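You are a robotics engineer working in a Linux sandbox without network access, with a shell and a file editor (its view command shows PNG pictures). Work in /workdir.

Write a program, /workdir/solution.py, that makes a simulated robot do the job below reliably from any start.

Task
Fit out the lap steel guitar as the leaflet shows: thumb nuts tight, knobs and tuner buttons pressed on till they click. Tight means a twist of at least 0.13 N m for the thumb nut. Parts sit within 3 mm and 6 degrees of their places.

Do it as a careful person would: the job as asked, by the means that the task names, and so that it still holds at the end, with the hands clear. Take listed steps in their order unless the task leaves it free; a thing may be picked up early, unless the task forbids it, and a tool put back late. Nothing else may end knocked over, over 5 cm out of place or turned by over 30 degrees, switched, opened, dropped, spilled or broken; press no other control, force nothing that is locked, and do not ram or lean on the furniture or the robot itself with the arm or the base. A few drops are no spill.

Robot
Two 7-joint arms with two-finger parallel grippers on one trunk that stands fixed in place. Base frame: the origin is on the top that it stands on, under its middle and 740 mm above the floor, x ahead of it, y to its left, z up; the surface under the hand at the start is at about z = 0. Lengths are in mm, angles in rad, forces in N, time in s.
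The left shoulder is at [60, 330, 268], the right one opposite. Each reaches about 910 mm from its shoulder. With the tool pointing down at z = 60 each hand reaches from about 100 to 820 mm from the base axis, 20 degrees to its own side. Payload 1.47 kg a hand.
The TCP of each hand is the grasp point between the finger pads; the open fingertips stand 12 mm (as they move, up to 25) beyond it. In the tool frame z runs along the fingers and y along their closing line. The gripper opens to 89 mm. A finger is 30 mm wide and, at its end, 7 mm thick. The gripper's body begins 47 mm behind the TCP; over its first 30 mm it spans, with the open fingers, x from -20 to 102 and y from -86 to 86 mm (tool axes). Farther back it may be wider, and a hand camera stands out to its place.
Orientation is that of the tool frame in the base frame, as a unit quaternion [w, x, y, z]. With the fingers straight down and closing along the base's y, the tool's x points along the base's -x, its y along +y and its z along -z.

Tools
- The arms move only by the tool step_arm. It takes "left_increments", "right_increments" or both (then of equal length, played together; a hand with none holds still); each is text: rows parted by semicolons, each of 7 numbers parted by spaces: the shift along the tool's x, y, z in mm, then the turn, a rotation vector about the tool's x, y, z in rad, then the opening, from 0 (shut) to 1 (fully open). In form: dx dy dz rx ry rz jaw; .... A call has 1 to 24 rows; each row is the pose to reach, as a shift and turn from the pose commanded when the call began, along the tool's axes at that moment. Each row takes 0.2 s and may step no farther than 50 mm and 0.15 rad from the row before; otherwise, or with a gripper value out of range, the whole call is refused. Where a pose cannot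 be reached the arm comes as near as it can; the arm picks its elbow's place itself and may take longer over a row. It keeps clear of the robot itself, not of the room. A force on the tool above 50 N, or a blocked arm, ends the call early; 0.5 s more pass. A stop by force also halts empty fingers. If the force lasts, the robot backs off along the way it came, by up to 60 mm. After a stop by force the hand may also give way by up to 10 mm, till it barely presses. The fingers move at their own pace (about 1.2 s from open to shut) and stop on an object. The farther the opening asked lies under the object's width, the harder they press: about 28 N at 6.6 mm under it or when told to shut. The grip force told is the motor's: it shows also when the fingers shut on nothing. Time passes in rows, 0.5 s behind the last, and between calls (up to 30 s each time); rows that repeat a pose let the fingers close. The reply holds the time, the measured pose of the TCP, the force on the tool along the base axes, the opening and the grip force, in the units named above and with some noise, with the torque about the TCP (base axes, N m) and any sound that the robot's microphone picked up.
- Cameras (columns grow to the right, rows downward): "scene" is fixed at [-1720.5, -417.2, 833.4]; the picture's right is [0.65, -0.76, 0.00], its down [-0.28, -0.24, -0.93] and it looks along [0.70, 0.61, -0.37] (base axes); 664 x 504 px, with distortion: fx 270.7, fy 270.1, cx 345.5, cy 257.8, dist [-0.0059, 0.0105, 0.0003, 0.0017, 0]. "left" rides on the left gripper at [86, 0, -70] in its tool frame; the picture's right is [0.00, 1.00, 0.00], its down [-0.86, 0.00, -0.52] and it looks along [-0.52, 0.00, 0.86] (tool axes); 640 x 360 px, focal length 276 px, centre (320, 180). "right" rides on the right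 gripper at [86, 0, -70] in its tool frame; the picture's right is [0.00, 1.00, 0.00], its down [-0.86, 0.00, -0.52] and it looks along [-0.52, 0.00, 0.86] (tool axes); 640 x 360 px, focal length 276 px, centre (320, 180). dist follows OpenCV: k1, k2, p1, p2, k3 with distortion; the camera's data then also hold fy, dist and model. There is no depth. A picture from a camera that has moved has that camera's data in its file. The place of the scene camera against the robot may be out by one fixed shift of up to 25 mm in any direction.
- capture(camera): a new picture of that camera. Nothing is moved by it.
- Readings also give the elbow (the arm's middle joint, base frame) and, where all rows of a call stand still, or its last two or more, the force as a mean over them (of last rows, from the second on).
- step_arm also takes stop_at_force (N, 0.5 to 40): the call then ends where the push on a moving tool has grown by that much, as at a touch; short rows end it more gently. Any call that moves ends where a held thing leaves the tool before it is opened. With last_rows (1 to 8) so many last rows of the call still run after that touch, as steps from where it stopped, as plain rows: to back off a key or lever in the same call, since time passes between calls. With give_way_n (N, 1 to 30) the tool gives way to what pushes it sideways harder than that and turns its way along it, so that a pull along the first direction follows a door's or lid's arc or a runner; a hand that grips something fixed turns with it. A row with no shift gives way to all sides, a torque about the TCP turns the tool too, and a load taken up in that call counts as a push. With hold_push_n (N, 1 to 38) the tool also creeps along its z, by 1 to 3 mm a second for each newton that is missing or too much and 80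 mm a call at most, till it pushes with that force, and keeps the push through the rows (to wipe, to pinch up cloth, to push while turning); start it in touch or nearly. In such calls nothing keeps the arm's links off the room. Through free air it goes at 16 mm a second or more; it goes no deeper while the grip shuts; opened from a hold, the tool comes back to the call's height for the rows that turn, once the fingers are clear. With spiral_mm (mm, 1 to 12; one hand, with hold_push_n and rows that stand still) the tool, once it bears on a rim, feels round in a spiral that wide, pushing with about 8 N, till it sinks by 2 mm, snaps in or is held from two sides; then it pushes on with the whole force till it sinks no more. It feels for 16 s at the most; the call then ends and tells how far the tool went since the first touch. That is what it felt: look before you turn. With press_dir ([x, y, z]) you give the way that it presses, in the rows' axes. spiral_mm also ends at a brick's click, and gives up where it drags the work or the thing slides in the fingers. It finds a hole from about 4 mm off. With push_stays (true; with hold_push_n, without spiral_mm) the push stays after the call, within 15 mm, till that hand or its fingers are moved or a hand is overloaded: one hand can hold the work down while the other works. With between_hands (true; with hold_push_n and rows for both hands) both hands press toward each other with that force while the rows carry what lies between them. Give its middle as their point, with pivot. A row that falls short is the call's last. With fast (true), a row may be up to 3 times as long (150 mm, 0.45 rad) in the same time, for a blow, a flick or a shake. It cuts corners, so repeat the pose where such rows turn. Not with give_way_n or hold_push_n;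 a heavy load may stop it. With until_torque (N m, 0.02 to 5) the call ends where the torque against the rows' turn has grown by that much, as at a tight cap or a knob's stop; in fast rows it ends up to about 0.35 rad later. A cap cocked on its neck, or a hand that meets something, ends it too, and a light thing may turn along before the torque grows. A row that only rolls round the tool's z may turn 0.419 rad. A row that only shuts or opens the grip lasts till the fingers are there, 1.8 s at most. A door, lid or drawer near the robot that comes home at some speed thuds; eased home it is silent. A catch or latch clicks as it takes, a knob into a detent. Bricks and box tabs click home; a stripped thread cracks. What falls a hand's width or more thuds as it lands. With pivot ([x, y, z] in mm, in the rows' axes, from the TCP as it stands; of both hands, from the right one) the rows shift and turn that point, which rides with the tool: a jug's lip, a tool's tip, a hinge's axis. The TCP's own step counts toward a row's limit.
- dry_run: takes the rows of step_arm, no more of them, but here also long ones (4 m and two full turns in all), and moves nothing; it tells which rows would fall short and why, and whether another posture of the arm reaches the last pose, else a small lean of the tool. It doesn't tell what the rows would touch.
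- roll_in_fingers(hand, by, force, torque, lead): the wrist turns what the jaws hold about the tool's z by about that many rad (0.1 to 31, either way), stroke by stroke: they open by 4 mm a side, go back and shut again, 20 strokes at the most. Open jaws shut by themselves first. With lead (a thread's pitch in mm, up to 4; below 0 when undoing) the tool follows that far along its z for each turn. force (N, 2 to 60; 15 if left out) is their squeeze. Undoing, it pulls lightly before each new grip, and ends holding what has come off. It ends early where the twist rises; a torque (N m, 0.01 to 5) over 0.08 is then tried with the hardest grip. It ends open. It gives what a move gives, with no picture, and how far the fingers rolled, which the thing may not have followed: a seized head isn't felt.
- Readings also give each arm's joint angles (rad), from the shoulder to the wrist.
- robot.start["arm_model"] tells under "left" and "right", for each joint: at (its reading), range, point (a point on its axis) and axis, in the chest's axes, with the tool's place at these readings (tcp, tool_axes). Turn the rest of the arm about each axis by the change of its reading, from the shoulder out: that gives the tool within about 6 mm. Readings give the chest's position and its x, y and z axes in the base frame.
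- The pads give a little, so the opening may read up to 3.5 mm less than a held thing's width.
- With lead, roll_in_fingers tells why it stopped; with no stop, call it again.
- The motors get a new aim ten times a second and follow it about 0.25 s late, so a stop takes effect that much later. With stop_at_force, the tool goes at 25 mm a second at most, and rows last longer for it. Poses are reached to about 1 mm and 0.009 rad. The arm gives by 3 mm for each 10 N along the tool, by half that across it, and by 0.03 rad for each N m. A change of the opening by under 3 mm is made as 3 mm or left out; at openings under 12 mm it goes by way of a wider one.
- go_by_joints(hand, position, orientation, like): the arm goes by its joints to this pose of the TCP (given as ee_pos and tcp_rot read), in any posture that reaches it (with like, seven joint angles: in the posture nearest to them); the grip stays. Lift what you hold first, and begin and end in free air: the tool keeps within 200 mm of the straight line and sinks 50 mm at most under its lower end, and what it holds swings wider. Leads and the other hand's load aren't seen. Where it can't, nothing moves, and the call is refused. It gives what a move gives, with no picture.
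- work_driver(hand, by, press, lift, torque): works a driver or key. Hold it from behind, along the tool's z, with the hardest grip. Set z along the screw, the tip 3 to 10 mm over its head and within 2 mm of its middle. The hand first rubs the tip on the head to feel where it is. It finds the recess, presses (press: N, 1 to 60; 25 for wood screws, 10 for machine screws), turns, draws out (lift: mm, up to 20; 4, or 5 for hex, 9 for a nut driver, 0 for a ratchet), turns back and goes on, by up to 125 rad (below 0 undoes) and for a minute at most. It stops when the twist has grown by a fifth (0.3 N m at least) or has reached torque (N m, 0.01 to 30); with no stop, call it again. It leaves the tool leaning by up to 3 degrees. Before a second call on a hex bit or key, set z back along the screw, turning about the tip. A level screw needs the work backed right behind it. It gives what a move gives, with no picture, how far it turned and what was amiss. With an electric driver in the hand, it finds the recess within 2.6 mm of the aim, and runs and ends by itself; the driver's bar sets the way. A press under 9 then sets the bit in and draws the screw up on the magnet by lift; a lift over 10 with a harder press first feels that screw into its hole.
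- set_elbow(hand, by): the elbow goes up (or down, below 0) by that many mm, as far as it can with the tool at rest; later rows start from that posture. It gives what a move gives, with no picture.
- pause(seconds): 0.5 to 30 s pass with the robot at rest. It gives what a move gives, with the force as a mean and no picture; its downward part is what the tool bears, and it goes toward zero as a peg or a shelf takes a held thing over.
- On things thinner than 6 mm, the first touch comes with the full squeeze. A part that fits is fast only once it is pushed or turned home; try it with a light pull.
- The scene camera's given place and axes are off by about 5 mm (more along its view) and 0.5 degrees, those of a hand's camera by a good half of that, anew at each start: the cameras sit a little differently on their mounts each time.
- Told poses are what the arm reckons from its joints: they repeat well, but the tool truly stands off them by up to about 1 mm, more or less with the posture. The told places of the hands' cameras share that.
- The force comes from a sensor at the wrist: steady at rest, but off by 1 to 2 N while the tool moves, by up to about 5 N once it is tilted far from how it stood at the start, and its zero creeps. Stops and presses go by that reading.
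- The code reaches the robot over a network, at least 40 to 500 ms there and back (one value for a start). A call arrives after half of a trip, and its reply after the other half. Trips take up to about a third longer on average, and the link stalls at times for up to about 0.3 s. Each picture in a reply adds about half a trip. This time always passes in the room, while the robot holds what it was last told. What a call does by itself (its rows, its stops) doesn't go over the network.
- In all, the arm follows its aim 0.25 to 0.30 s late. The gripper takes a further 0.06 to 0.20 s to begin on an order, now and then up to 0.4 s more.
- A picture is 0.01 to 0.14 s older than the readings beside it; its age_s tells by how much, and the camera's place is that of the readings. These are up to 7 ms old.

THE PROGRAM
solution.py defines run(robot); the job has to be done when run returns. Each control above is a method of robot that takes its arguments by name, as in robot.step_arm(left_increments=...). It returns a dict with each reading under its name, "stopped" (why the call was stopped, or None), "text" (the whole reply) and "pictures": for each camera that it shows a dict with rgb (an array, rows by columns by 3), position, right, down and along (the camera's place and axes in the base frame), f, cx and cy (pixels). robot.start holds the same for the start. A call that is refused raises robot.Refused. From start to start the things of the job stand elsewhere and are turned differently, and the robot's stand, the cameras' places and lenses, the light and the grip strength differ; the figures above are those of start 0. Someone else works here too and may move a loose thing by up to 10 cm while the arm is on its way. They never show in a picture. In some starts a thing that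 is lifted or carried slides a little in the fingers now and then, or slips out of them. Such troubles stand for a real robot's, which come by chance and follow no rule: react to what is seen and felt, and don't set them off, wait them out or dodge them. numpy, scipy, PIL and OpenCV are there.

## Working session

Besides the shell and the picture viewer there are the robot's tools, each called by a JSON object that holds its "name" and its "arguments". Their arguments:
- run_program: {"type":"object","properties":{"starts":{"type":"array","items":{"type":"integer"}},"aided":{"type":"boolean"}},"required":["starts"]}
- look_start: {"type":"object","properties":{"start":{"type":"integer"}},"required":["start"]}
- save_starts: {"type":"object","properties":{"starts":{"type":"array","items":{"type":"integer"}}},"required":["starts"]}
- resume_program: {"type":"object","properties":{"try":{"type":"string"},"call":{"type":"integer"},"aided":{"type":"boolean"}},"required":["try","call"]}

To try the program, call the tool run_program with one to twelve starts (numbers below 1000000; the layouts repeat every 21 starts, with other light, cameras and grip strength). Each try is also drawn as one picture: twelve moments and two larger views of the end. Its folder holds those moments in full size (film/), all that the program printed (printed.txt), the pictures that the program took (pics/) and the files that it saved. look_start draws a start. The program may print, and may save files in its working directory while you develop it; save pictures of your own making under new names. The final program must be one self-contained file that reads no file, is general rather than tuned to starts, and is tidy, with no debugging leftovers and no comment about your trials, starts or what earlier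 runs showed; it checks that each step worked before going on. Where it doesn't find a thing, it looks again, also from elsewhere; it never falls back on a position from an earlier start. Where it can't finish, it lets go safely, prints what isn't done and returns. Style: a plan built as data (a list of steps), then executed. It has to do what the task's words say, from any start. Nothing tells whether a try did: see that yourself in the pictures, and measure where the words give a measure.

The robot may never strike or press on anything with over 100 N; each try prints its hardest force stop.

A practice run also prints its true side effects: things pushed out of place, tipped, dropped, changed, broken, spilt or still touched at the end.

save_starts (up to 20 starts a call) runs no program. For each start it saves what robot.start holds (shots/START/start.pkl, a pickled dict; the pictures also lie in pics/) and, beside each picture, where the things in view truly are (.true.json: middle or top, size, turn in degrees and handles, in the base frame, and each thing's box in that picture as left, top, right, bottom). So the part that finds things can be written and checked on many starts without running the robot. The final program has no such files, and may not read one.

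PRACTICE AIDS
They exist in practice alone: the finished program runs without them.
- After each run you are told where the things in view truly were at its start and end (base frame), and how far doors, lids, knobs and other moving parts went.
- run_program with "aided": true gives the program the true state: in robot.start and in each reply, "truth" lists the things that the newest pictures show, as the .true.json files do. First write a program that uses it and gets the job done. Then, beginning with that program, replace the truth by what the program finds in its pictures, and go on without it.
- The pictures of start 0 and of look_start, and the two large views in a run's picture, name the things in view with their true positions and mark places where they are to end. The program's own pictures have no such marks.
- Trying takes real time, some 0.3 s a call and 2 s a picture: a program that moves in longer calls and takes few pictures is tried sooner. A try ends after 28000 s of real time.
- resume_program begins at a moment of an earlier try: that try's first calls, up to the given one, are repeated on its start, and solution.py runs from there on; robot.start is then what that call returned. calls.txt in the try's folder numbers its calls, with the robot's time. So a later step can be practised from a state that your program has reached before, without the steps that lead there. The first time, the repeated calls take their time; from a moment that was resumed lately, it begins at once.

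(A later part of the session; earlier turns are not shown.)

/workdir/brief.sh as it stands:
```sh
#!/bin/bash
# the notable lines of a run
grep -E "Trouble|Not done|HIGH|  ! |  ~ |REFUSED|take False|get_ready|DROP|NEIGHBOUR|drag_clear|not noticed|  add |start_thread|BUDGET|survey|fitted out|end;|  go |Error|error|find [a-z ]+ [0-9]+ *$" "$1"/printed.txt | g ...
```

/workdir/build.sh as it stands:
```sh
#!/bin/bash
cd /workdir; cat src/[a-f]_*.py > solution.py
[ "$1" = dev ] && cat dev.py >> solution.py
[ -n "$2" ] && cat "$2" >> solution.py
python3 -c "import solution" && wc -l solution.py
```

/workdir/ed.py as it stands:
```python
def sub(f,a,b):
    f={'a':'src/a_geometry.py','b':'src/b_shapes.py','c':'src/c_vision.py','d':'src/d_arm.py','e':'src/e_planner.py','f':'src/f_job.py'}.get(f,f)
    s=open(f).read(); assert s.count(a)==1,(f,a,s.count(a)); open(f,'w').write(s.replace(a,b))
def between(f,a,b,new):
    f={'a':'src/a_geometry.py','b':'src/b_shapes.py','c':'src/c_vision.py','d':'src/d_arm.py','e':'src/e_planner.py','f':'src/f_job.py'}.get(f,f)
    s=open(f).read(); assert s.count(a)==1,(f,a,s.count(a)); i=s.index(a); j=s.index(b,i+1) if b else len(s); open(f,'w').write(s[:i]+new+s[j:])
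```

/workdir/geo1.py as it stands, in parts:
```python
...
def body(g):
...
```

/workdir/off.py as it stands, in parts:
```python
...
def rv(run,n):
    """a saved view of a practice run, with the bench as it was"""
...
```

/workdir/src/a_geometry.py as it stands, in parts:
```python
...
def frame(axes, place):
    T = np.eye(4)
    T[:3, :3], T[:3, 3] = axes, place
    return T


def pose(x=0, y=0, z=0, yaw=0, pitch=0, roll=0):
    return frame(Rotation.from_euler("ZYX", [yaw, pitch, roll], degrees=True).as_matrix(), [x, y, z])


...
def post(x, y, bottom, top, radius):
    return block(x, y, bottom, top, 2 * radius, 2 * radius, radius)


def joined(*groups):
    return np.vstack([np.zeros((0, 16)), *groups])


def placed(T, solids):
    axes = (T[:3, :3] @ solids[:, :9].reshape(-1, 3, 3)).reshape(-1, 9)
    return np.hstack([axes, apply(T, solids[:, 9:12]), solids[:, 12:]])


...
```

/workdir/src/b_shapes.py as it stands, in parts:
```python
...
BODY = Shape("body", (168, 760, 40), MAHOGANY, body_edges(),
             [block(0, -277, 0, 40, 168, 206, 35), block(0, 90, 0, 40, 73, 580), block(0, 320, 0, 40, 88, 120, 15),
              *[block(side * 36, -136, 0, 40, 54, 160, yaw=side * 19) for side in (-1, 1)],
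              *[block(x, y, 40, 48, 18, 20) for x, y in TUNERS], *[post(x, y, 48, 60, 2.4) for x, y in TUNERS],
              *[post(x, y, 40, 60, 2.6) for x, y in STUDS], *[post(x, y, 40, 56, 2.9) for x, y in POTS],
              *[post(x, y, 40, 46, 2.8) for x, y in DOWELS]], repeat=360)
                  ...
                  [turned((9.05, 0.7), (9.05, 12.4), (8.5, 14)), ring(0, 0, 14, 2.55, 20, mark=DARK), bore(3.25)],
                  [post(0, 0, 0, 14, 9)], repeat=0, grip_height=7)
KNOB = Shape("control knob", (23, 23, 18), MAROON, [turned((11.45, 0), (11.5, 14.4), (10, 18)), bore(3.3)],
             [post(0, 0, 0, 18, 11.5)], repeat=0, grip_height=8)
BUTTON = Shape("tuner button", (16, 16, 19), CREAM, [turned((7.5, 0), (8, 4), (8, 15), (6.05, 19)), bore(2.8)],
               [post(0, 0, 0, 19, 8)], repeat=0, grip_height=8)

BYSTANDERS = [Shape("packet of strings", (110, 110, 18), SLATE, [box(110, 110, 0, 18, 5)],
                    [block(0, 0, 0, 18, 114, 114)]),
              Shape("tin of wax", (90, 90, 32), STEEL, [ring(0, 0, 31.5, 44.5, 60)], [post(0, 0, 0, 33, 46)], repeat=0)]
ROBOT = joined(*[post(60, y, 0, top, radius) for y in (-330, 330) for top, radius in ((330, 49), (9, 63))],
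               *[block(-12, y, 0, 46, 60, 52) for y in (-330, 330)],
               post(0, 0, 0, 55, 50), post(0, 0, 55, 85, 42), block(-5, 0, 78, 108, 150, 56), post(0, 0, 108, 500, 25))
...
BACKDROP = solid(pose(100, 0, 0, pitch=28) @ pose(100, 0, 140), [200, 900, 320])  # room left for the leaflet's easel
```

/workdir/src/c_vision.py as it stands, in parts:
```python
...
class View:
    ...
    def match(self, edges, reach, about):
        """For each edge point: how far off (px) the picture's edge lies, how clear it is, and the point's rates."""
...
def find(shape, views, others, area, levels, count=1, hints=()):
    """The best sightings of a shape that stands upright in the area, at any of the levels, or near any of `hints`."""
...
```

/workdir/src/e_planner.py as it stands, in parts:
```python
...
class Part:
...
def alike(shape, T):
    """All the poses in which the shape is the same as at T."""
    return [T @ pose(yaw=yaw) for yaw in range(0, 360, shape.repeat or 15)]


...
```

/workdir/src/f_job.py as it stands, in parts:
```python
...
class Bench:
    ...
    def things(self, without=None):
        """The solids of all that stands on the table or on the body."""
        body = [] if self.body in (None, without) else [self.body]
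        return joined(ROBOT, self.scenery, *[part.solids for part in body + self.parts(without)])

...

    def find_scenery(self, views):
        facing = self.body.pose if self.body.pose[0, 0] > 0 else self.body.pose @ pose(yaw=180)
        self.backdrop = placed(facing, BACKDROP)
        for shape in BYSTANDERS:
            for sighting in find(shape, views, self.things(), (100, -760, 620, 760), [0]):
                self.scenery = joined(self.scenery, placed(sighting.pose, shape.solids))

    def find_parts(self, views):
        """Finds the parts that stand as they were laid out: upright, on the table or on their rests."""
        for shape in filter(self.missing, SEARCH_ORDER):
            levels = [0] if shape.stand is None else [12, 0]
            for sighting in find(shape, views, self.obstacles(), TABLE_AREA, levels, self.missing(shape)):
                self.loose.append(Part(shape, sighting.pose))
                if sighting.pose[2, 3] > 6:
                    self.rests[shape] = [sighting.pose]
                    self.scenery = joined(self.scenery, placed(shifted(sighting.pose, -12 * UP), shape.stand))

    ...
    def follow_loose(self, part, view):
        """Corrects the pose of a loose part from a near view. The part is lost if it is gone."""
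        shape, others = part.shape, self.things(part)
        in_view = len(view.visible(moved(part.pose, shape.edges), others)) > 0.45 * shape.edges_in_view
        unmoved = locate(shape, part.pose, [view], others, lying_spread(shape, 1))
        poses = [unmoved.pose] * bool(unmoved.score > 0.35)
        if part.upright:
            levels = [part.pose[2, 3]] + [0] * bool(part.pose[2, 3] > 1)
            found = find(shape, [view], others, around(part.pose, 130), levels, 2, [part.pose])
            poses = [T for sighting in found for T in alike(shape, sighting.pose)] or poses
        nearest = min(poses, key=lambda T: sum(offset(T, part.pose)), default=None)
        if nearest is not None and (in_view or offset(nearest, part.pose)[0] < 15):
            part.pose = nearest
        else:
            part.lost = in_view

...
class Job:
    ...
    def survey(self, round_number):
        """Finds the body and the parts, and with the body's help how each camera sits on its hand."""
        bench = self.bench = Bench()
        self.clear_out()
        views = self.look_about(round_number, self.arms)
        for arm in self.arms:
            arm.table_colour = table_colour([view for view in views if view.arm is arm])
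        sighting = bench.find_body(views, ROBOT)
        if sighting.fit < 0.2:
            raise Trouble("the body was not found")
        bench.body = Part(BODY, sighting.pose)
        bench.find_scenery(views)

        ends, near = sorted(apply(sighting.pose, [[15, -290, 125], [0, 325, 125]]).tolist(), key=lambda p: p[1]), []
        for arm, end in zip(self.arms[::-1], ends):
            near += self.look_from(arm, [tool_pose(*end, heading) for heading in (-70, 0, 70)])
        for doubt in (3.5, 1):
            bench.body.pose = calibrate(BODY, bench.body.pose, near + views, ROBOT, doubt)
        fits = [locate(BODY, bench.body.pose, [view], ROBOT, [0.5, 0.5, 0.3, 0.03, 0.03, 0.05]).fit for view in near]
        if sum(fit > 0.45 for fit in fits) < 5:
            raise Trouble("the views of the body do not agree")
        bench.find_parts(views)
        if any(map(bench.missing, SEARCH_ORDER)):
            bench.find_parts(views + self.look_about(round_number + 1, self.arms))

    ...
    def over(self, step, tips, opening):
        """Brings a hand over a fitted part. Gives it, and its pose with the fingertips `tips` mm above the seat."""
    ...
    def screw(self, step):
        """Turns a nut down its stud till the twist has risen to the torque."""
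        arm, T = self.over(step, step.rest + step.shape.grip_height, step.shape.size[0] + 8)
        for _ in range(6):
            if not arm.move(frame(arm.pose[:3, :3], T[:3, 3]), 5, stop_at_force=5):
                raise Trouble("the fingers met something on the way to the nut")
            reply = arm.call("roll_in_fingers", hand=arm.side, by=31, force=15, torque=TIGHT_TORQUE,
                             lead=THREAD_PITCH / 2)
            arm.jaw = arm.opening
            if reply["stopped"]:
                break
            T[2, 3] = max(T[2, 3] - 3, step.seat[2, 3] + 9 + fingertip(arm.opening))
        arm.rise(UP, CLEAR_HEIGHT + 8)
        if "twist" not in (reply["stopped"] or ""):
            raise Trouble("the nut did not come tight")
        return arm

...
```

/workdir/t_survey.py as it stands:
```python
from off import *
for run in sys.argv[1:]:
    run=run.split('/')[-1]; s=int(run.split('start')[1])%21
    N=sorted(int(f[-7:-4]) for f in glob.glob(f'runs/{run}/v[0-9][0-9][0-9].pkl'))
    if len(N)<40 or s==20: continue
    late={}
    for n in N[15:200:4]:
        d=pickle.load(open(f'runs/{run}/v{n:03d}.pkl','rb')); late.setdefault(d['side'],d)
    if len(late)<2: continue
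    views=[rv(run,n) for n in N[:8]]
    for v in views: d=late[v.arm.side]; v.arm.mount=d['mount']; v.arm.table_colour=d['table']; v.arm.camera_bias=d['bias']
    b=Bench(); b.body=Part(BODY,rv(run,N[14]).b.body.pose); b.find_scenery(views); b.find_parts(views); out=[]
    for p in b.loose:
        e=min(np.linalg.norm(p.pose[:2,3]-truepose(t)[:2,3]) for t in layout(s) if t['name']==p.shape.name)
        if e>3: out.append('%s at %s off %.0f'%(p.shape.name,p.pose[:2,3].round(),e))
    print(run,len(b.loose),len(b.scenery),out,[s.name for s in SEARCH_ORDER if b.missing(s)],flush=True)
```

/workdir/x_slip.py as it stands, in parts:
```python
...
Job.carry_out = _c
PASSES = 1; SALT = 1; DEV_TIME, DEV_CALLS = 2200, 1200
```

{"name": "run_program", "arguments": {"starts": [37,38,66,55], "aided": true}}

```text
start 37: the program ran to its end; ended at 1119 s after 551 calls; force stops 0; side effects: none; picture: runs/033_start37/film.png
truly, at the start (base frame, mm): fretboard middle [260.0, 135.0, 15.0], turned -90.0 degrees; bone nut bar middle [150.0, -58.0, 12.0], turned 0.0 degrees; pickup middle [248.0, -147.0, 15.0], turned -11.0 degrees; control plate middle [108.0, -224.0, 14.0], turned -97.0 degrees; bridge middle [248.0, -401.0, 9.0], turned 9.0 degrees; control knob middle [189.0, -150.0, 9.0], turned -71.0 degrees; leaflet middle [601.0, -71.0, 133.0], turned -86.0 degrees; tin of wax middle [330.0, -570.0, 16.0], turned -90.0 degrees; lap steel body middle [372.0, -45.0, 30.0], turned -90.0 degrees
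truly, at the end (base frame, mm): fretboard middle [371.0, -12.0, 43.0], turned -90.0 degrees; pickup middle [371.0, -318.0, 41.0], turned -90.0 degrees; pickup surround middle [371.0, -319.0, 45.0], turned -90.0 degrees; control plate middle [435.0, -293.0, 42.0], turned -90.0 degrees; bridge middle [372.0, -382.0, 48.0], turned 90.0 degrees; thumb nut middle [341.0, -382.0, 59.0], turned -59.0 degrees; thumb nut middle [401.0, -382.0, 59.0], turned -84.0 degrees; control knob middle [436.0, -262.0, 54.0], turned -129.0 degrees; control knob middle [435.0, -322.0, 54.0], turned -131.0 degrees; tin of wax middle [330.0, -570.0, 16.0], turned -90.0 degrees; packet of strings middle [330.0, 470.0, 9.0], turned -82.0 degrees; banded pack of coasters middle [340.0, 770.0, 12.0], turned -90.0 degrees; wooden muddler middle [334.0, 900.0, 75.0], turned -90.0 degrees; short batten rest middle [108.0, -224.0, 6.0], turned -97.0 degrees
----------------------------------------------------------------------------------------------------------------------------------------------------------------------------------------------------------------------------------------------------------------------------------------------------------------------------------------------------------------------------------------------------------------------------------------------------------------------------------------------------------------------------------------------------------------------------------------------------------------------------------------------------------------------------------------------------------------------------------------------------------------------------------------------------------------------------------------------------------------------------------------------------------------------------------------------------------------------------------------------------------------------------------------------------------------------------------------------------------------------------------------------------------------------------------------------------------------------------------------------------------------------------------------------------------------------------------------------------------------------------------------------------------------------------------------------------------------------------------------------------------------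-----------------------------------------------------------------------------------------------------------------------------------------------------------------------------------------------------------------------------------------------------------------------------------------------------------------------------------------------------------------------------------------------------------------------------------------------------------------------------------------------------------------------------------------------------------------------------------------------------------------------------------------------------------------------------------------------------------------------------------------------------------------------------------------------------------------------------------------------------------------------------------------------------------------------------------------------------------------------------------------------------------------------------------------------------
[551 1118.7] end; real 1234 s

start 38: the program ran to its end; ended at 1118 s after 530 calls; force stops 0; side effects: none; picture: runs/033_start38/film.png
truly, at the start (base frame, mm): fretboard middle [260.0, 135.0, 15.0], turned -90.0 degrees; bone nut bar middle [131.0, -62.0, 12.0], turned -13.0 degrees; pickup middle [247.0, -151.0, 15.0], turned 0.0 degrees; control plate middle [96.0, -175.0, 14.0], turned -111.0 degrees; bridge middle [245.0, -418.0, 9.0], turned -2.0 degrees; leaflet middle [599.0, 62.0, 133.0], turned -87.0 degrees; lap steel body middle [372.0, -45.0, 30.0], turned -90.0 degrees; tin of wax middle [330.0, -570.0, 16.0], turned -90.0 degrees
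truly, at the end (base frame, mm): fretboard middle [372.0, -12.0, 43.0], turned -90.0 degrees; pickup middle [372.0, -318.0, 41.0], turned -90.0 degrees; pickup surround middle [372.0, -318.0, 45.0], turned -90.0 degrees; control plate middle [436.0, -292.0, 42.0], turned -90.0 degrees; bridge middle [372.0, -382.0, 48.0], turned 90.0 degrees; thumb nut middle [402.0, -382.0, 59.0], turned -137.0 degrees; thumb nut middle [342.0, -382.0, 59.0], turned -55.0 degrees; control knob middle [436.0, -262.0, 54.0], turned -100.0 degrees; control knob middle [436.0, -322.0, 54.0], turned -155.0 degrees; tin of wax middle [330.0, -570.0, 16.0], turned -90.0 degrees; banded pack of coasters middle [340.0, 770.0, 12.0], turned -90.0 degrees
--------------------------------------------------------------------------------------------------------------------------------------------------------------------------------------------------------------------------------------------------------------------------------------------------------------------------------------------------------------------------------------------------------------------------------------------------------------------------------------------------------------------------------------------------------------------------------------------------------------------------------------------------------------------------------------------------------------------------------------------------------------------------------------------------------------------------------------------------------------------------------------------------------------------------------------------------------------------------------------------------------------------------------------------------------------------------------------------------------------------------------------------------------------------------------------------------------------------------------------------------------------------------------------------------------------------------------------------------------------------------------------------------------------------------------------------------------------------------------------------------------------------------------------------------------------------------------------------------------------------------------------------------------------------------------------------------------------------------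-------------------------------------------------------------------------------------------------------------------------------------------------------------------------------------------------------------------------------------------------------------------------------------------------------------------------------------------------------------------------------------------------------------------------------------------------------------------------------------------------------------------------------------------------------------------------------------------------------------------------------------------------------------------------------------------------------------------------------------------------------------------------------------------------------------------------------------------
[530 1117.5] end; real 1209 s

start 66: the program ran to its end; ended at 1269 s after 617 calls; force stops 0; side effects: none; picture: runs/033_start66/film.png
truly, at the start (base frame, mm): fretboard middle [210.0, 285.0, 15.0], turned -90.0 degrees; pickup middle [188.0, 11.0, 15.0], turned 7.0 degrees; pickup surround middle [184.0, -96.0, 5.0], turned 8.0 degrees; control plate middle [90.0, -118.0, 14.0], turned -79.0 degrees; bridge middle [199.0, -252.0, 9.0], turned 9.0 degrees; thumb nut middle [196.0, -172.0, 7.0], turned -119.0 degrees; thumb nut middle [49.0, -242.0, 7.0], turned -83.0 degrees; control knob middle [87.0, -29.0, 9.0], turned -99.0 degrees; leaflet middle [525.0, 242.0, 133.0], turned -92.0 degrees; lap steel body middle [322.0, 105.0, 30.0], turned -90.0 degrees; short batten rest middle [90.0, -118.0, 6.0], turned -79.0 degrees
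truly, at the end (base frame, mm): fretboard middle [322.0, 138.0, 43.0], turned -90.0 degrees; pickup middle [322.0, -168.0, 41.0], turned 90.0 degrees; pickup surround middle [322.0, -168.0, 45.0], turned 90.0 degrees; control plate middle [385.0, -141.0, 42.0], turned 90.0 degrees; bridge middle [322.0, -232.0, 48.0], turned -90.0 degrees; thumb nut middle [291.0, -232.0, 59.0], turned -134.0 degrees; thumb nut middle [351.0, -232.0, 59.0], turned 136.0 degrees; control knob middle [385.0, -112.0, 54.0], turned -47.0 degrees; control knob middle [385.0, -172.0, 54.0], turned -69.0 degrees; packet of strings middle [280.0, 620.0, 9.0], turned -82.0 degrees; tin of wax middle [280.0, -420.0, 16.0], turned -90.0 degrees; long batten rest middle [210.0, 285.0, 6.0], turned -90.0 degrees; leaflet middle [525.0, 242.0, 133.0], turned -92.0 degrees
------------------------------------------------------------------------------------------------------------------------------------------------------------------------------------------------------------------------------------------------------------------------------------------------------------------------------------------------------------------------------------------------------------------------------------------------------------------------------------------------------------------------------------------------------------------------------------------------------------------------------------------------------------------------------------------------------------------------------------------------------------------------------------------------------------------------------------------------------------------------------------------------------------------------------------------------------------------------------------------------------------------------------------------------------------------------------------------------------------------------------------------------------------------------------------------------------------------------------------------------------------------------------------------------------------------------------------------------------------------------------------------------------------------------------------------------------------------------------------------------------------------------------------------------------------------------------------------------------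---------------------------------------------------------------------------------------------------------------------------------------------------------------------------------------------------------------------------------------------------------------------------------------------------------------------------------------------------------------------------------------------------------------------------------------------------------------------------------------------------------------------------------------------------------------------------------------------------------------------------------------------------------------------------------------------------------------------------------------------------------------------------------------------------------------------------------------------------------------------------------------------------------------------------------------------------------------
[616 1268.6] end; real 1341 s

start 55: the program ran to its end; ended at 1195 s after 641 calls; force stops 0; side effects: none; picture: runs/033_start55/film.png
truly, at the start (base frame, mm): fretboard middle [260.0, 135.0, 15.0], turned -90.0 degrees; pickup middle [230.0, -124.0, 15.0], turned 18.0 degrees; control plate middle [108.0, -134.0, 14.0], turned -74.0 degrees; bridge middle [248.0, -415.0, 9.0], turned 5.0 degrees; leaflet middle [585.0, -35.0, 133.0], turned -92.0 degrees; tin of wax middle [330.0, -570.0, 16.0], turned -90.0 degrees; lap steel body middle [372.0, -45.0, 30.0], turned -90.0 degrees
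truly, at the end (base frame, mm): fretboard middle [371.0, -13.0, 43.0], turned -90.0 degrees; pickup middle [372.0, -318.0, 41.0], turned -90.0 degrees; pickup surround middle [372.0, -318.0, 45.0], turned -91.0 degrees; control plate middle [436.0, -293.0, 42.0], turned -90.0 degrees; bridge middle [371.0, -383.0, 48.0], turned 90.0 degrees; thumb nut middle [402.0, -382.0, 59.0], turned 178.0 degrees; thumb nut middle [342.0, -382.0, 59.0], turned -54.0 degrees; control knob middle [436.0, -262.0, 54.0], turned -124.0 degrees; control knob middle [436.0, -322.0, 54.0], turned -138.0 degrees; tin of wax middle [330.0, -570.0, 16.0], turned -90.0 degrees; packet of strings middle [330.0, 470.0, 9.0], turned -82.0 degrees; banded pack of coasters middle [340.0, 770.0, 12.0], turned -90.0 degrees
-------------------------------------------------------------------------------------------------------------------------------------------------------------------------------------------------------------------------------------------------------------------------------------------------------------------------------------------------------------------------------------------------------------------------------------------------------------------------------------------------------------------------------------------------------------------------------------------------------------------------------------------------------------------------------------------------------------------------------------------------------------------------------------------------------------------------------------------------------------------------------------------------------------------------------------------------------------------------------------------------------------------------------------------------------------------------------------------------------------------------------------------------------------------------------------------------------------------------------------------------------------------------------------------------------------------------------------------------------------------------------------------------------------------------------------------------------------------------------------------------------------------------------------------------------------------------------------------------------------------------------------------------------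--------------------------------------------------------------------------------------------------------------------------------------------------------------------------------------------------------------------------------------------------------------------------------------------------------------------------------------------------------------------------------------------------------------------------------------------------------------------------------------------------------------------------------------------------------------------------------------------------------------------------------------------------------------------------------------------------------------------------------------------------------------------------------------------------------------------------------------------------------------------------------------------------------------
[640 1194.8] end; real 1314 s
```

```bash
cd /workdir; for s in 37 38 66 55; do echo "=== $s"; ./brief.sh runs/033_start$s 190 | grep -vE "roll_in_fingers fingers rolled: [0-9.]+ \| strokes: [0-9]+$|start_thread True|survey body"; done
```

```text
=== 37
[149  243.7]     find thumb nut 1 
[186  441.6]   ~ roll_in_fingers fingers rolled: 0.942 | strokes: 2 | stopped: the twist at the wrist rose to the torque asked for
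[232  664.8]   ~ roll_in_fingers fingers rolled: 3.176 | strokes: 4 | stopped: the twist at the wrist rose to the torque asked for
[376  867.1]   go left (176.3 -6.5 108.0 y-75.0 t165.0) wanted [ 1.25  0.01  0.    2.38 -0.02  1.02 -0.05] got [ 1.    0.01  0.24  2.37 -0.02  1.02 -0.05] (176.4 -6.9 107.7 y-75.0 t165.1) 
[507 1054.6]     find tuner button 1 
The guitar is fitted out.
[551 1118.7] end; real 1234 s
=== 38
[ 21   32.9]     find tin of wax 8 
[142  250.7]   lower gap 9.55 at (371.6 -381.9 40.2 y179.9 t0.0) off [0.58 0.16] F [-0.4  0.1  0.2]  <<<<< HIGH 
[197  476.7]   ~ roll_in_fingers fingers rolled: 0.785 | strokes: 2 | stopped: the twist at the wrist rose to the torque asked for
[243  688.1]   ~ roll_in_fingers fingers rolled: 1.1 | strokes: 3 | stopped: the twist at the wrist rose to the torque asked for
The guitar is fitted out.
[530 1117.5] end; real 1209 s
=== 66
[ 78  139.8]     find pickup 1 
[ 79  141.9]   take False opening 38.0 
[ 86  150.6]   add pickup (224.2 100.2 0.0 y97.7 t0.0) loose 
[189  460.3]   ~ roll_in_fingers fingers rolled: 0.367 | strokes: 2 | stopped: the twist at the wrist rose to the torque asked for
[192  461.5] REFUSED go_by_joints it found no way there; nothing moved
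[192  469.1]   go right (215.5 -219.7 145.4 y45.6 t171.1) wanted [-0.11 -1.59  0.7   3.09  0.82  1.53 -0.87] got [ 0.57 -1.34  0.02  3.16  0.05  1.17 -0.24] (215.3 -219.6 145.2 y45.4 t171.2)
[239  684.1]   ~ roll_in_fingers fingers rolled: 0.175 | strokes: 2 | stopped: the twist at the wrist rose to the torque asked for
[472 1043.5]   NEIGHBOUR tuner button (37.7 230.8 0.0 y0.0 t0.0) -> (34.7 230.7 0.0 y0.0 t0.0) err[-3.3  1.7 -0.5] tilt 0
[519 1119.1]   get_ready False  shunned 0 
[522 1122.8]   NEIGHBOUR tuner button (94.4 259.7 0.0 y0.0 t0.0) -> (97.6 260.7 0.1 y0.0 t0.0) err[ 1.6  1.7 -0.4] tilt 0
The guitar is fitted out.
[616 1268.6] end; real 1341 s
=== 55
[176  265.9]   ! lower the part slipped out of the fingers
Trouble with the thumb nut at (-30, -337) on the body: the part slipped out of the fingers.
[177  266.7]   ~ go_by_joints stopped (right hand): the held thing left the tool; the commanded pose is now the measured one
[177  266.7]   ! go a move was stopped
[181  270.9]   add thumb nut (339.9 -346.6 54.5 y0.1 t161.3) loose 
[197  296.9]   lower gap 2.37 at (250.0 -143.4 15.3 y2.6 t71.3) off [-0.17  0.56] F [0.  0.2 0.9]  <<<<< HIGH 
[206  309.9]   add thumb nut (243.4 -150.0 8.1 y91.2 t88.9) loose 
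[250  520.4]   ~ roll_in_fingers fingers rolled: 0.768 | strokes: 2 | stopped: the twist at the wrist rose to the torque asked for
[276  554.8]   add thumb nut (249.1 -156.6 7.9 y179.0 t90.1) loose 
[287  573.7] REFUSED go_by_joints it found no way there; nothing moved
[288  584.8]   go right (228.6 -150.0 103.3 y0.0 t125.0) wanted [ 2.58 -1.06 -1.1   3.12 -1.59  1.9   2.61] got [ 1.38 -0.58  0.2   3.16 -1.16  0.96  2.45] (228.8 -149.7 102.6 y0.1 t125.0) 
[300  603.7]   add thumb nut (244.5 -152.7 0.0 y-11.1 t0.0) loose 
[308  621.7]   take False opening 34.0 
[334  797.7]   ~ roll_in_fingers fingers rolled: 1.1 | strokes: 3 | stopped: the twist at the wrist rose to the torque asked for
The guitar is fitted out.
[640 1194.8] end; real 1314 s
```

```bash
cd /workdir; awk '/^\[ *(16[0-9]|17[0-9]|18[0-9]|19[0-9]|20[0-9]|21[0-9]|26[0-9]|27[0-9]|30[0-9]|31[0-9]) /' runs/033_start55/printed.txt | grep -vE "follow_body|see body" | sed -E 's/\(cpu [0-9.]+\)//' | cut -c1-200; sed -n 172,178p runs/033_start55/calls.txt | cut -c1-200
```

```text
[160  248.6]   choose right thumb nut at (249.8 -149.2 0.0 y29.8 t0.0) tool (249.8 -149.2 32.0 y44.8 t180.0) lean 0 w 18 open 34  
[163  251.7]     find thumb nut 1 (249.4 -148.5 0.0 y-0.0 t0.0) 0.78(f0.78 s1.00 c0.91) err[-0.6 -0.5  0. ] tilt 0
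[167  256.4]     find thumb nut 1 (249.8 -148.6 0.0 y0.0 t0.0) 0.80(f0.80 s0.96 c0.90) err[-0.2 -0.6  0. ] tilt 0
[169  259.5]   take True opening 18.0 
[171  261.4]     see thumb nut fit 0.78 share 0.81 d [-0.39  0.03  5.06] [-0.01 -0.41  0.  ] err[-0.8  0.1 -0.2] tilt 0
[173  262.6]     see thumb nut fit 0.80 share 0.81 d [-0.09 -0.    0.17] [0.01 0.21 0.  ] err[-1.1  0.2 -0.2] tilt 0
[176  265.9]   ! lower the part slipped out of the fingers
[177  266.7]   ~ go_by_joints stopped (right hand): the held thing left the tool; the commanded pose is now the measured one
[177  266.7]   ! go a move was stopped
[181  270.9]   candidates thumb nut 2 views: (339.9 -346.6 54.5 y0.1 t161.3) ev0.18(f0.50 s1.80 c0.70) err[-0.8  0.1 -0.2] tilt 90 
[181  270.9]   add thumb nut (339.9 -346.6 54.5 y0.1 t161.3) loose 
[181  270.9]   choose right thumb nut at (339.9 -346.6 54.5 y0.1 t161.3) tool (341.5 -358.6 74.0 y-82.4 t145.0) lean 0 w 17 open 33 RELAY 2 
[190  284.2]   take True opening 14.0 
[191  284.2]     see thumb nut fit 0.82 share 0.23 d [ 1.32  0.01 -2.5 ] [-0.02 -5.18  0.05] err[ 0.1 -4.7  0.8] tilt 91
[197  296.9]   lower gap 2.37 at (250.0 -143.4 15.3 y2.6 t71.3) off [-0.17  0.56] F [0.  0.2 0.9]  <<<<< HIGH 
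[206  309.9]   candidates thumb nut 3 views: (243.4 -150.0 8.1 y91.2 t88.9) ev0.94(f0.74 s2.74 c0.78) err[-0.6 -0.9  0.2] tilt 90 
[206  309.9]   add thumb nut (243.4 -150.0 8.1 y91.2 t88.9) loose 
[206  309.9]   choose right thumb nut at (168.8 -328.5 0.0 y0.0 t0.0) tool (178.9 -338.6 30.1 y-45.0 t145.0) lean 35 w 18 open 27 RELAY 1 
[209  318.6]     find thumb nut 1 (169.4 -329.1 0.0 y0.0 t0.0) 0.73(f0.75 s0.96 c0.48) err[-0.6 -0.1  0. ] tilt 0
[213  325.1]     find thumb nut 1 (168.8 -328.8 0.1 y-0.0 t0.0) 0.53(f0.82 s0.90 c0.14) err[-1.2  0.2  0.1] tilt 0
[215  328.4]   take True opening 16.8 
[216  328.4]     see thumb nut fit 0.88 share 0.62 d [-0.14  0.01 -0.48] [-0.01 -0.91  0.02] err[-0.6 -0.2  0.3] tilt 0
[261  533.5]   take True opening 16.5 
[262  533.5]     see thumb nut fit 0.85 share 0.62 d [-0.65  0.06  0.14] [ 0.   -0.49  0.01] err[-1.1  0.  -0.6] tilt 90
[267  543.9]   lower gap -1.03 at (250.0 -157.0 9.0 y179.9 t88.9) off [-0.6 -0.1] F [ 0.5 -0.1  1.5] 
[276  554.8]   candidates thumb nut 3 views: (249.1 -156.6 7.9 y179.0 t90.1) ev0.77(f0.67 s2.82 c0.77) err[-0.8 -0.6 -0.1] tilt 90 
[276  554.8]   add thumb nut (249.1 -156.6 7.9 y179.0 t90.1) loose 
[276  554.8]   choose right thumb nut at (249.1 -156.6 7.9 y179.0 t90.1) tool (249.3 -143.6 30.1 y89.0 t145.0) lean 0 w 17 open 33 RELAY 1 
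[300  603.7]   candidates thumb nut 3 views: (244.5 -152.7 0.3 y-11.1 t0.8) ev1.12(f0.78 s2.96 c0.91) err[-0.4 -0.7  0.3] tilt 0 
[300  603.7]   add thumb nut (244.5 -152.7 0.0 y-11.1 t0.0) loose 
[300  603.7]   choose right thumb nut at (244.5 -152.7 0.0 y-11.1 t0.0) tool (244.5 -152.7 32.0 y48.9 t180.0) lean 0 w 18 open 34  
[303  615.1]     find thumb nut 1 (244.2 -152.8 0.0 y-11.1 t0.0) 0.78(f0.78 s1.00 c0.91) err[-0.8 -0.8  0. ] tilt 0
[307  619.9]     find thumb nut 1 (244.4 -152.6 0.0 y-0.0 t0.0) 0.80(f0.80 s0.97 c0.91) err[-0.6 -0.6  0. ] tilt 0
[308  621.7]   take False opening 34.0 
[308  621.7]   choose right thumb nut at (244.4 -152.6 0.0 y-15.0 t0.0) tool (244.4 -152.6 32.0 y45.0 t180.0) lean 0 w 18 open 34  
[310  622.8]     find thumb nut 1 (244.4 -152.6 0.0 y0.0 t0.0) 0.76(f0.76 s1.00 c0.90) err[-0.6 -0.6  0. ] tilt 0
[314  627.5]     find thumb nut 1 (244.3 -152.8 0.0 y0.0 t0.0) 0.77(f0.77 s0.96 c0.90) err[-0.7 -0.8  0. ] tilt 0
[316  630.8]   take True opening 16.8 
[318  632.8]     see thumb nut fit 0.82 share 0.63 d [-0.33  0.05  0.17] [ 0.02 -0.11  0.  ] err[-0.6 -0.  -0.6] tilt 0
172 262.6 s step_arm
173 262.7 s capture
174 263.8 s step_arm
175 265.0 s step_arm
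176 265.9 s step_arm
177 266.7 s go_by_joints
178 268.2 s go_by_joints
```

```bash
cd /workdir; cat > t1.py <<'E'
import re,glob
for f in sorted(glob.glob('runs/02[3-69]_*/printed.txt')+glob.glob('runs/03[1-9]_*/printed.txt')):
    out=[]
    for l in open(f):
        m=re.match(r'\[ *(\d+).*see (.*) fit (\S+) share \S+ d \[(.*?)\] \[(.*?)\]',l)
        if m and m[2]!='body':
            d=[float(x) for x in m[4].split()]; r=[float(x) for x in m[5].split()]
            if max(map(abs,d))>1.9 or max(map(abs,r))>3: out.append('%s %s d(%.1f,%.1f) r%.0f'%(m[1],m[2].split()[-1],d[0],d[2],r[1]))
        m=re.match(r'\[ *(\d+).*! (\w+) the part slipped',l)
        if m: out.append('%s SLIP in %s'%(m[1],m[2]))
    print(f.split('/')[1],'; '.join(out)[:330])
E
python3 t1.py
```

```text
023_start10 
023_start3 
023_start4 
023_start5 
023_start6 113 pickup d(-0.9,4.0) r0; 483 button d(-3.6,4.4) r4
023_start7 
023_start8 
023_start9 
024_start10 
024_start3 
025_start10 
026_start18 
026_start19 
029_start18 
029_start7 261 nut d(-2.2,2.1) r-1
031_start24 632 button d(-0.9,2.0) r8; 638 SLIP in lower
031_start26 490 button d(-1.1,1.8) r8
031_start28 44 SLIP in go
031_start30 
032_start32 121 surround d(2.5,1.3) r6; 123 surround d(-2.1,0.0) r-3; 471 button d(-2.5,3.6) r9
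032_start34 43 SLIP in take
032_start36 
032_start45 178 SLIP in take; 216 surround d(0.0,3.6) r4; 248 SLIP in take; 683 button d(-2.6,3.3) r9
033_start37 510 button d(-1.2,2.0) r7
033_start38 285 knob d(-1.0,3.2) r-1
033_start55 171 nut d(-0.4,5.1) r-0; 176 SLIP in lower; 191 nut d(1.3,-2.5) r-5
033_start66 
```

```bash
cd /workdir; cat > e1.py <<'E'
from ed import *
sub('b',"[post(0, 0, 0, 14, 9)], repeat=0, grip_height=7)","[post(0, 0, 0, 14, 9)], repeat=0, grip_height=4)")
sub('b',"[post(0, 0, 0, 18, 11.5)], repeat=0, grip_height=8)","[post(0, 0, 0, 18, 11.5)], repeat=0, grip_height=5.5)")
sub('b',"[post(0, 0, 0, 19, 8)], repeat=0, grip_height=8)","[post(0, 0, 0, 19, 8)], repeat=0, grip_height=5)")
sub('f',"self.over(step, step.rest + step.shape.grip_height, step.shape.size[0] + 8)","self.over(step, step.rest + step.shape.size[2] / 2, step.shape.size[0] + 8)")
sub('f','''            poses = [T for sighting in found for T in alike(shape, sighting.pose)] or poses
''','''            poses = [frame(part.pose[:3, :3], T[:3, 3]) if shape.round else T
                     for sighting in found for T in alike(shape, sighting.pose)] or poses
''')
between('f','    def find_scenery','    def find_parts','''    def take_body(self, T):
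        self.body = Part(BODY, T)
        self.backdrop = placed(T if T[0, 0] > 0 else T @ pose(yaw=180), BACKDROP)

    def find_bystanders(self, views):
        for shape in BYSTANDERS:
            for sighting in find(shape, views, self.things(), (100, -760, 620, 760), [0]):
                self.scenery = joined(self.scenery, placed(sighting.pose, shape.solids))

''')
sub('f','''        bench.body = Part(BODY, sighting.pose)
        bench.find_scenery(views)
''','''        bench.take_body(sighting.pose)
''')
sub('f','''        bench.find_parts(views)
        if any(''','''        bench.find_bystanders(views)
        bench.find_parts(views)
        if any(''')
sub('t_survey.py',"b.body=Part(BODY,rv(run,N[14]).b.body.pose); b.find_scenery(views)","b.take_body(rv(run,N[14]).b.body.pose); b.find_bystanders(views)")
sub('t_survey.py',"    print(run,len(b.loose)","    print(run,['%.2f'%max([s.score for s in find(sh,views,joined(ROBOT,b.body.solids),(100,-760,620,760),[0])],default=0) for sh in BYSTANDERS],len(b.loose)")
E
python3 e1.py; (python3 t_survey.py runs/033_* runs/032_* runs/030_* > o1.txt 2>&1; python3 t_plan.py 0 3 7 9 > o3.txt) & (python3 t_survey.py runs/031_* runs/029_* runs/026_* > o2.txt 2>&1; python3 t_plan.py 14 19 10 13 > o4.txt); wait; cat o1.txt o2.txt; cat o3.txt o4.txt | cut -c1-520
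```

```text
033_start37 ['0.79', '0.74'] 16 8 [] []
033_start38 ['0.74', '0.00'] 16 7 [] []
033_start55 ['0.81', '0.78'] 16 8 [] []
033_start66 ['0.69', '0.61'] 16 8 [] []
032_start32 ['0.75', '0.67'] 16 8 [] []
032_start34 ['0.76', '0.69'] 16 8 [] []
032_start36 ['0.87', '0.67'] 16 8 [] []
032_start45 ['0.77', '0.57'] 16 8 [] []
030_start14 ['0.85', '0.00'] 16 7 [] []
030_start2 ['0.79', '0.63'] 16 8 [] []
031_start24 ['0.84', '0.57'] 16 8 [] []
031_start26 ['0.82', '0.59'] 16 8 [] []
031_start28 ['0.71', '0.70'] 16 8 [] []
031_start30 ['0.76', '0.64'] 16 8 [] []
029_start18 ['0.76', '0.70'] 16 8 [] []
029_start7 ['0.74', '0.68'] 16 8 [] []
026_start18 ['0.77', '0.71'] 16 8 [] []
026_start19 ['0.75', '0.82'] 16 8 [] []
0 16s fret:l1 | bar:l11 L20 end o0 | pick:r0 | plat:r11 o-20 | surr:r1 | brid:r9 L10 end o0 | nut:r14 L15 ->(300,-375) | nut:r0 | nut:r14 L15 ->(300,-375) | nut:r0 | knob:r0 | knob:r2 | butt:l0 | butt:l2 | butt:l7 | butt:l14 L15 ->(150,100) | butt:l0 | butt:l21 L25 ->(175,100) | butt:l1 | butt:l30 L35 ->(175,100) | butt:l1
3 32s fret:l17 L30 o6 | bar:l0 | pick:r1 | plat:r12 o10 | surr:r4 o8 | brid:r11 L20 o2 n | nut:r7 | nut:r52 L35 ->(300,-325) | nut:r0 | knob:r36 L35 ->(175,-50) | knob:r0 | knob:l32 L35 ->(175,-50) | knob:r1 | butt:l14 L15 ->(150,100) | butt:l0 | butt:l15 L25 ->(225,100) | butt:l0 | butt:l15 L25 ->(175,100) | butt:l0 | butt:l16 L35 ->(125,100) | butt:l3 | butt:l25 L25 ->(150,100) | butt:l0 | butt:l52 L35 ->(175,100) | butt:l0
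7 33s fret:l5 | bar:l131 L30 end o0 | pick:r1 | plat:r20 o-10 | surr:r6 L10 o-6 | brid:r40 L30 o19 ->(225,-50) | brid:r0 | nut:r15 L25 ->(225,-75) | nut:r0 | nut:r15 L25 ->(225,-75) | nut:r0 | knob:r0 | knob:l14 L15 ->(200,-100) | knob:r1 | butt:r14 L15 ->(125,100) | butt:l3 | butt:l15 L25 ->(125,100) | butt:l4 | butt:l16 L15 ->(125,100) | butt:l4 | butt:l15 L25 ->(125,100) | butt:l3 | butt:l17 L35 ->(125,100) | butt:l4 | butt:l24 L35 ->(125,100) | butt:l4
9 19s fret:l5 | bar:l47 L30 end o0 | pick:r1 | plat:r14 o20 | surr:r8 L10 o11 | brid:r13 L20 o-2 | nut:r15 L25 ->(200,-125) | nut:r0 | nut:r21 L35 n ->(200,-125) | nut:r0 | knob:r0 | knob:r15 L25 ->(175,-25) | knob:r1 | butt:l1 | butt:l2 | butt:l14 L15 ->(125,100) | butt:l4 | butt:l14 L15 ->(125,100) | butt:l3 | butt:l15 L25 ->(125,100) | butt:l4 | butt:l21 L35 ->(125,100) | butt:l4
14 28s fret:r1 | bar:l8 L20 o0 | pick:r1 | plat:r28 L20 o16 | surr:r8 L10 o-6 n | brid:r8 L10 o6 | nut:r4 | nut:r26 L25 ->(250,-175) | nut:r0 | knob:r0 | knob:r14 L15 ->(250,-175) | knob:r1 | butt:l0 | butt:l1 | butt:l14 L15 ->(200,125) | butt:l0 | butt:l15 L25 ->(150,100) | butt:l0 | butt:r33 L35 ->(200,125) | butt:l1 | butt:l49 L35 ->(200,125) | butt:l0
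19 26s fret:r1 | bar:l0 | pick:r1 | plat:r35 L20 o-4 | surr:r17 L30 o11 | brid:r1 | nut:r14 L15 ->(275,-225) | nut:r0 | nut:r31 L35 ->(275,-225) | nut:r0 | knob:r14 L15 ->(275,-200) | knob:r0 | knob:r14 L15 ->(275,-200) | knob:r0 | butt:l0 | butt:l0 | butt:l14 L15 ->(275,225) | butt:l0 | butt:l14 L15 ->(175,0) | butt:l0 | butt:r15 L15 ->(200,25) | butt:l0 | butt:l15 L25 ->(175,100) | butt:l0
10 35s fret:r1 | bar:l8 L10 end o0 | pick:r1 | plat:r21 L20 o-14 | surr:r17 L10 o-14 n | brid:r7 L20 o6 | nut:r0 | nut:r15 L25 ->(250,-175) | nut:r0 | knob:r0 | knob:r14 L15 ->(250,-175) | knob:r1 | butt:l14 L15 ->(200,125) | butt:l0 | butt:r14 L15 ->(175,75) | butt:l1 | butt:l15 L25 ->(200,125) | butt:l0 | butt:l15 L25 ->(200,125) | butt:l0 | butt:r16 L35 ->(175,50) | butt:l1 | butt:l21 L35 ->(200,125) | butt:l0
13 18s fret:r1 | bar:l0 | pick:r1 | plat:r9 o-10 | surr:r15 L20 o-6 | brid:r4 L10 o6 | nut:r15 L25 ->(250,-150) | nut:r0 | nut:r20 L35 n ->(250,-150) | nut:r0 | knob:r0 | knob:r7 | butt:l0 | butt:l7 | butt:l14 L15 ->(200,125) | butt:l0 | butt:r14 L15 ->(150,100) | butt:l0 | butt:l15 L25 ->(200,125) | butt:l1 | butt:l15 L25 ->(200,125) | butt:l0
```

```bash
cd /workdir; sed -i 's/SALT = 1/SALT = 2/' x_slip.py; ./build.sh dev x_slip.py
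```

```text
2064 solution.py
```

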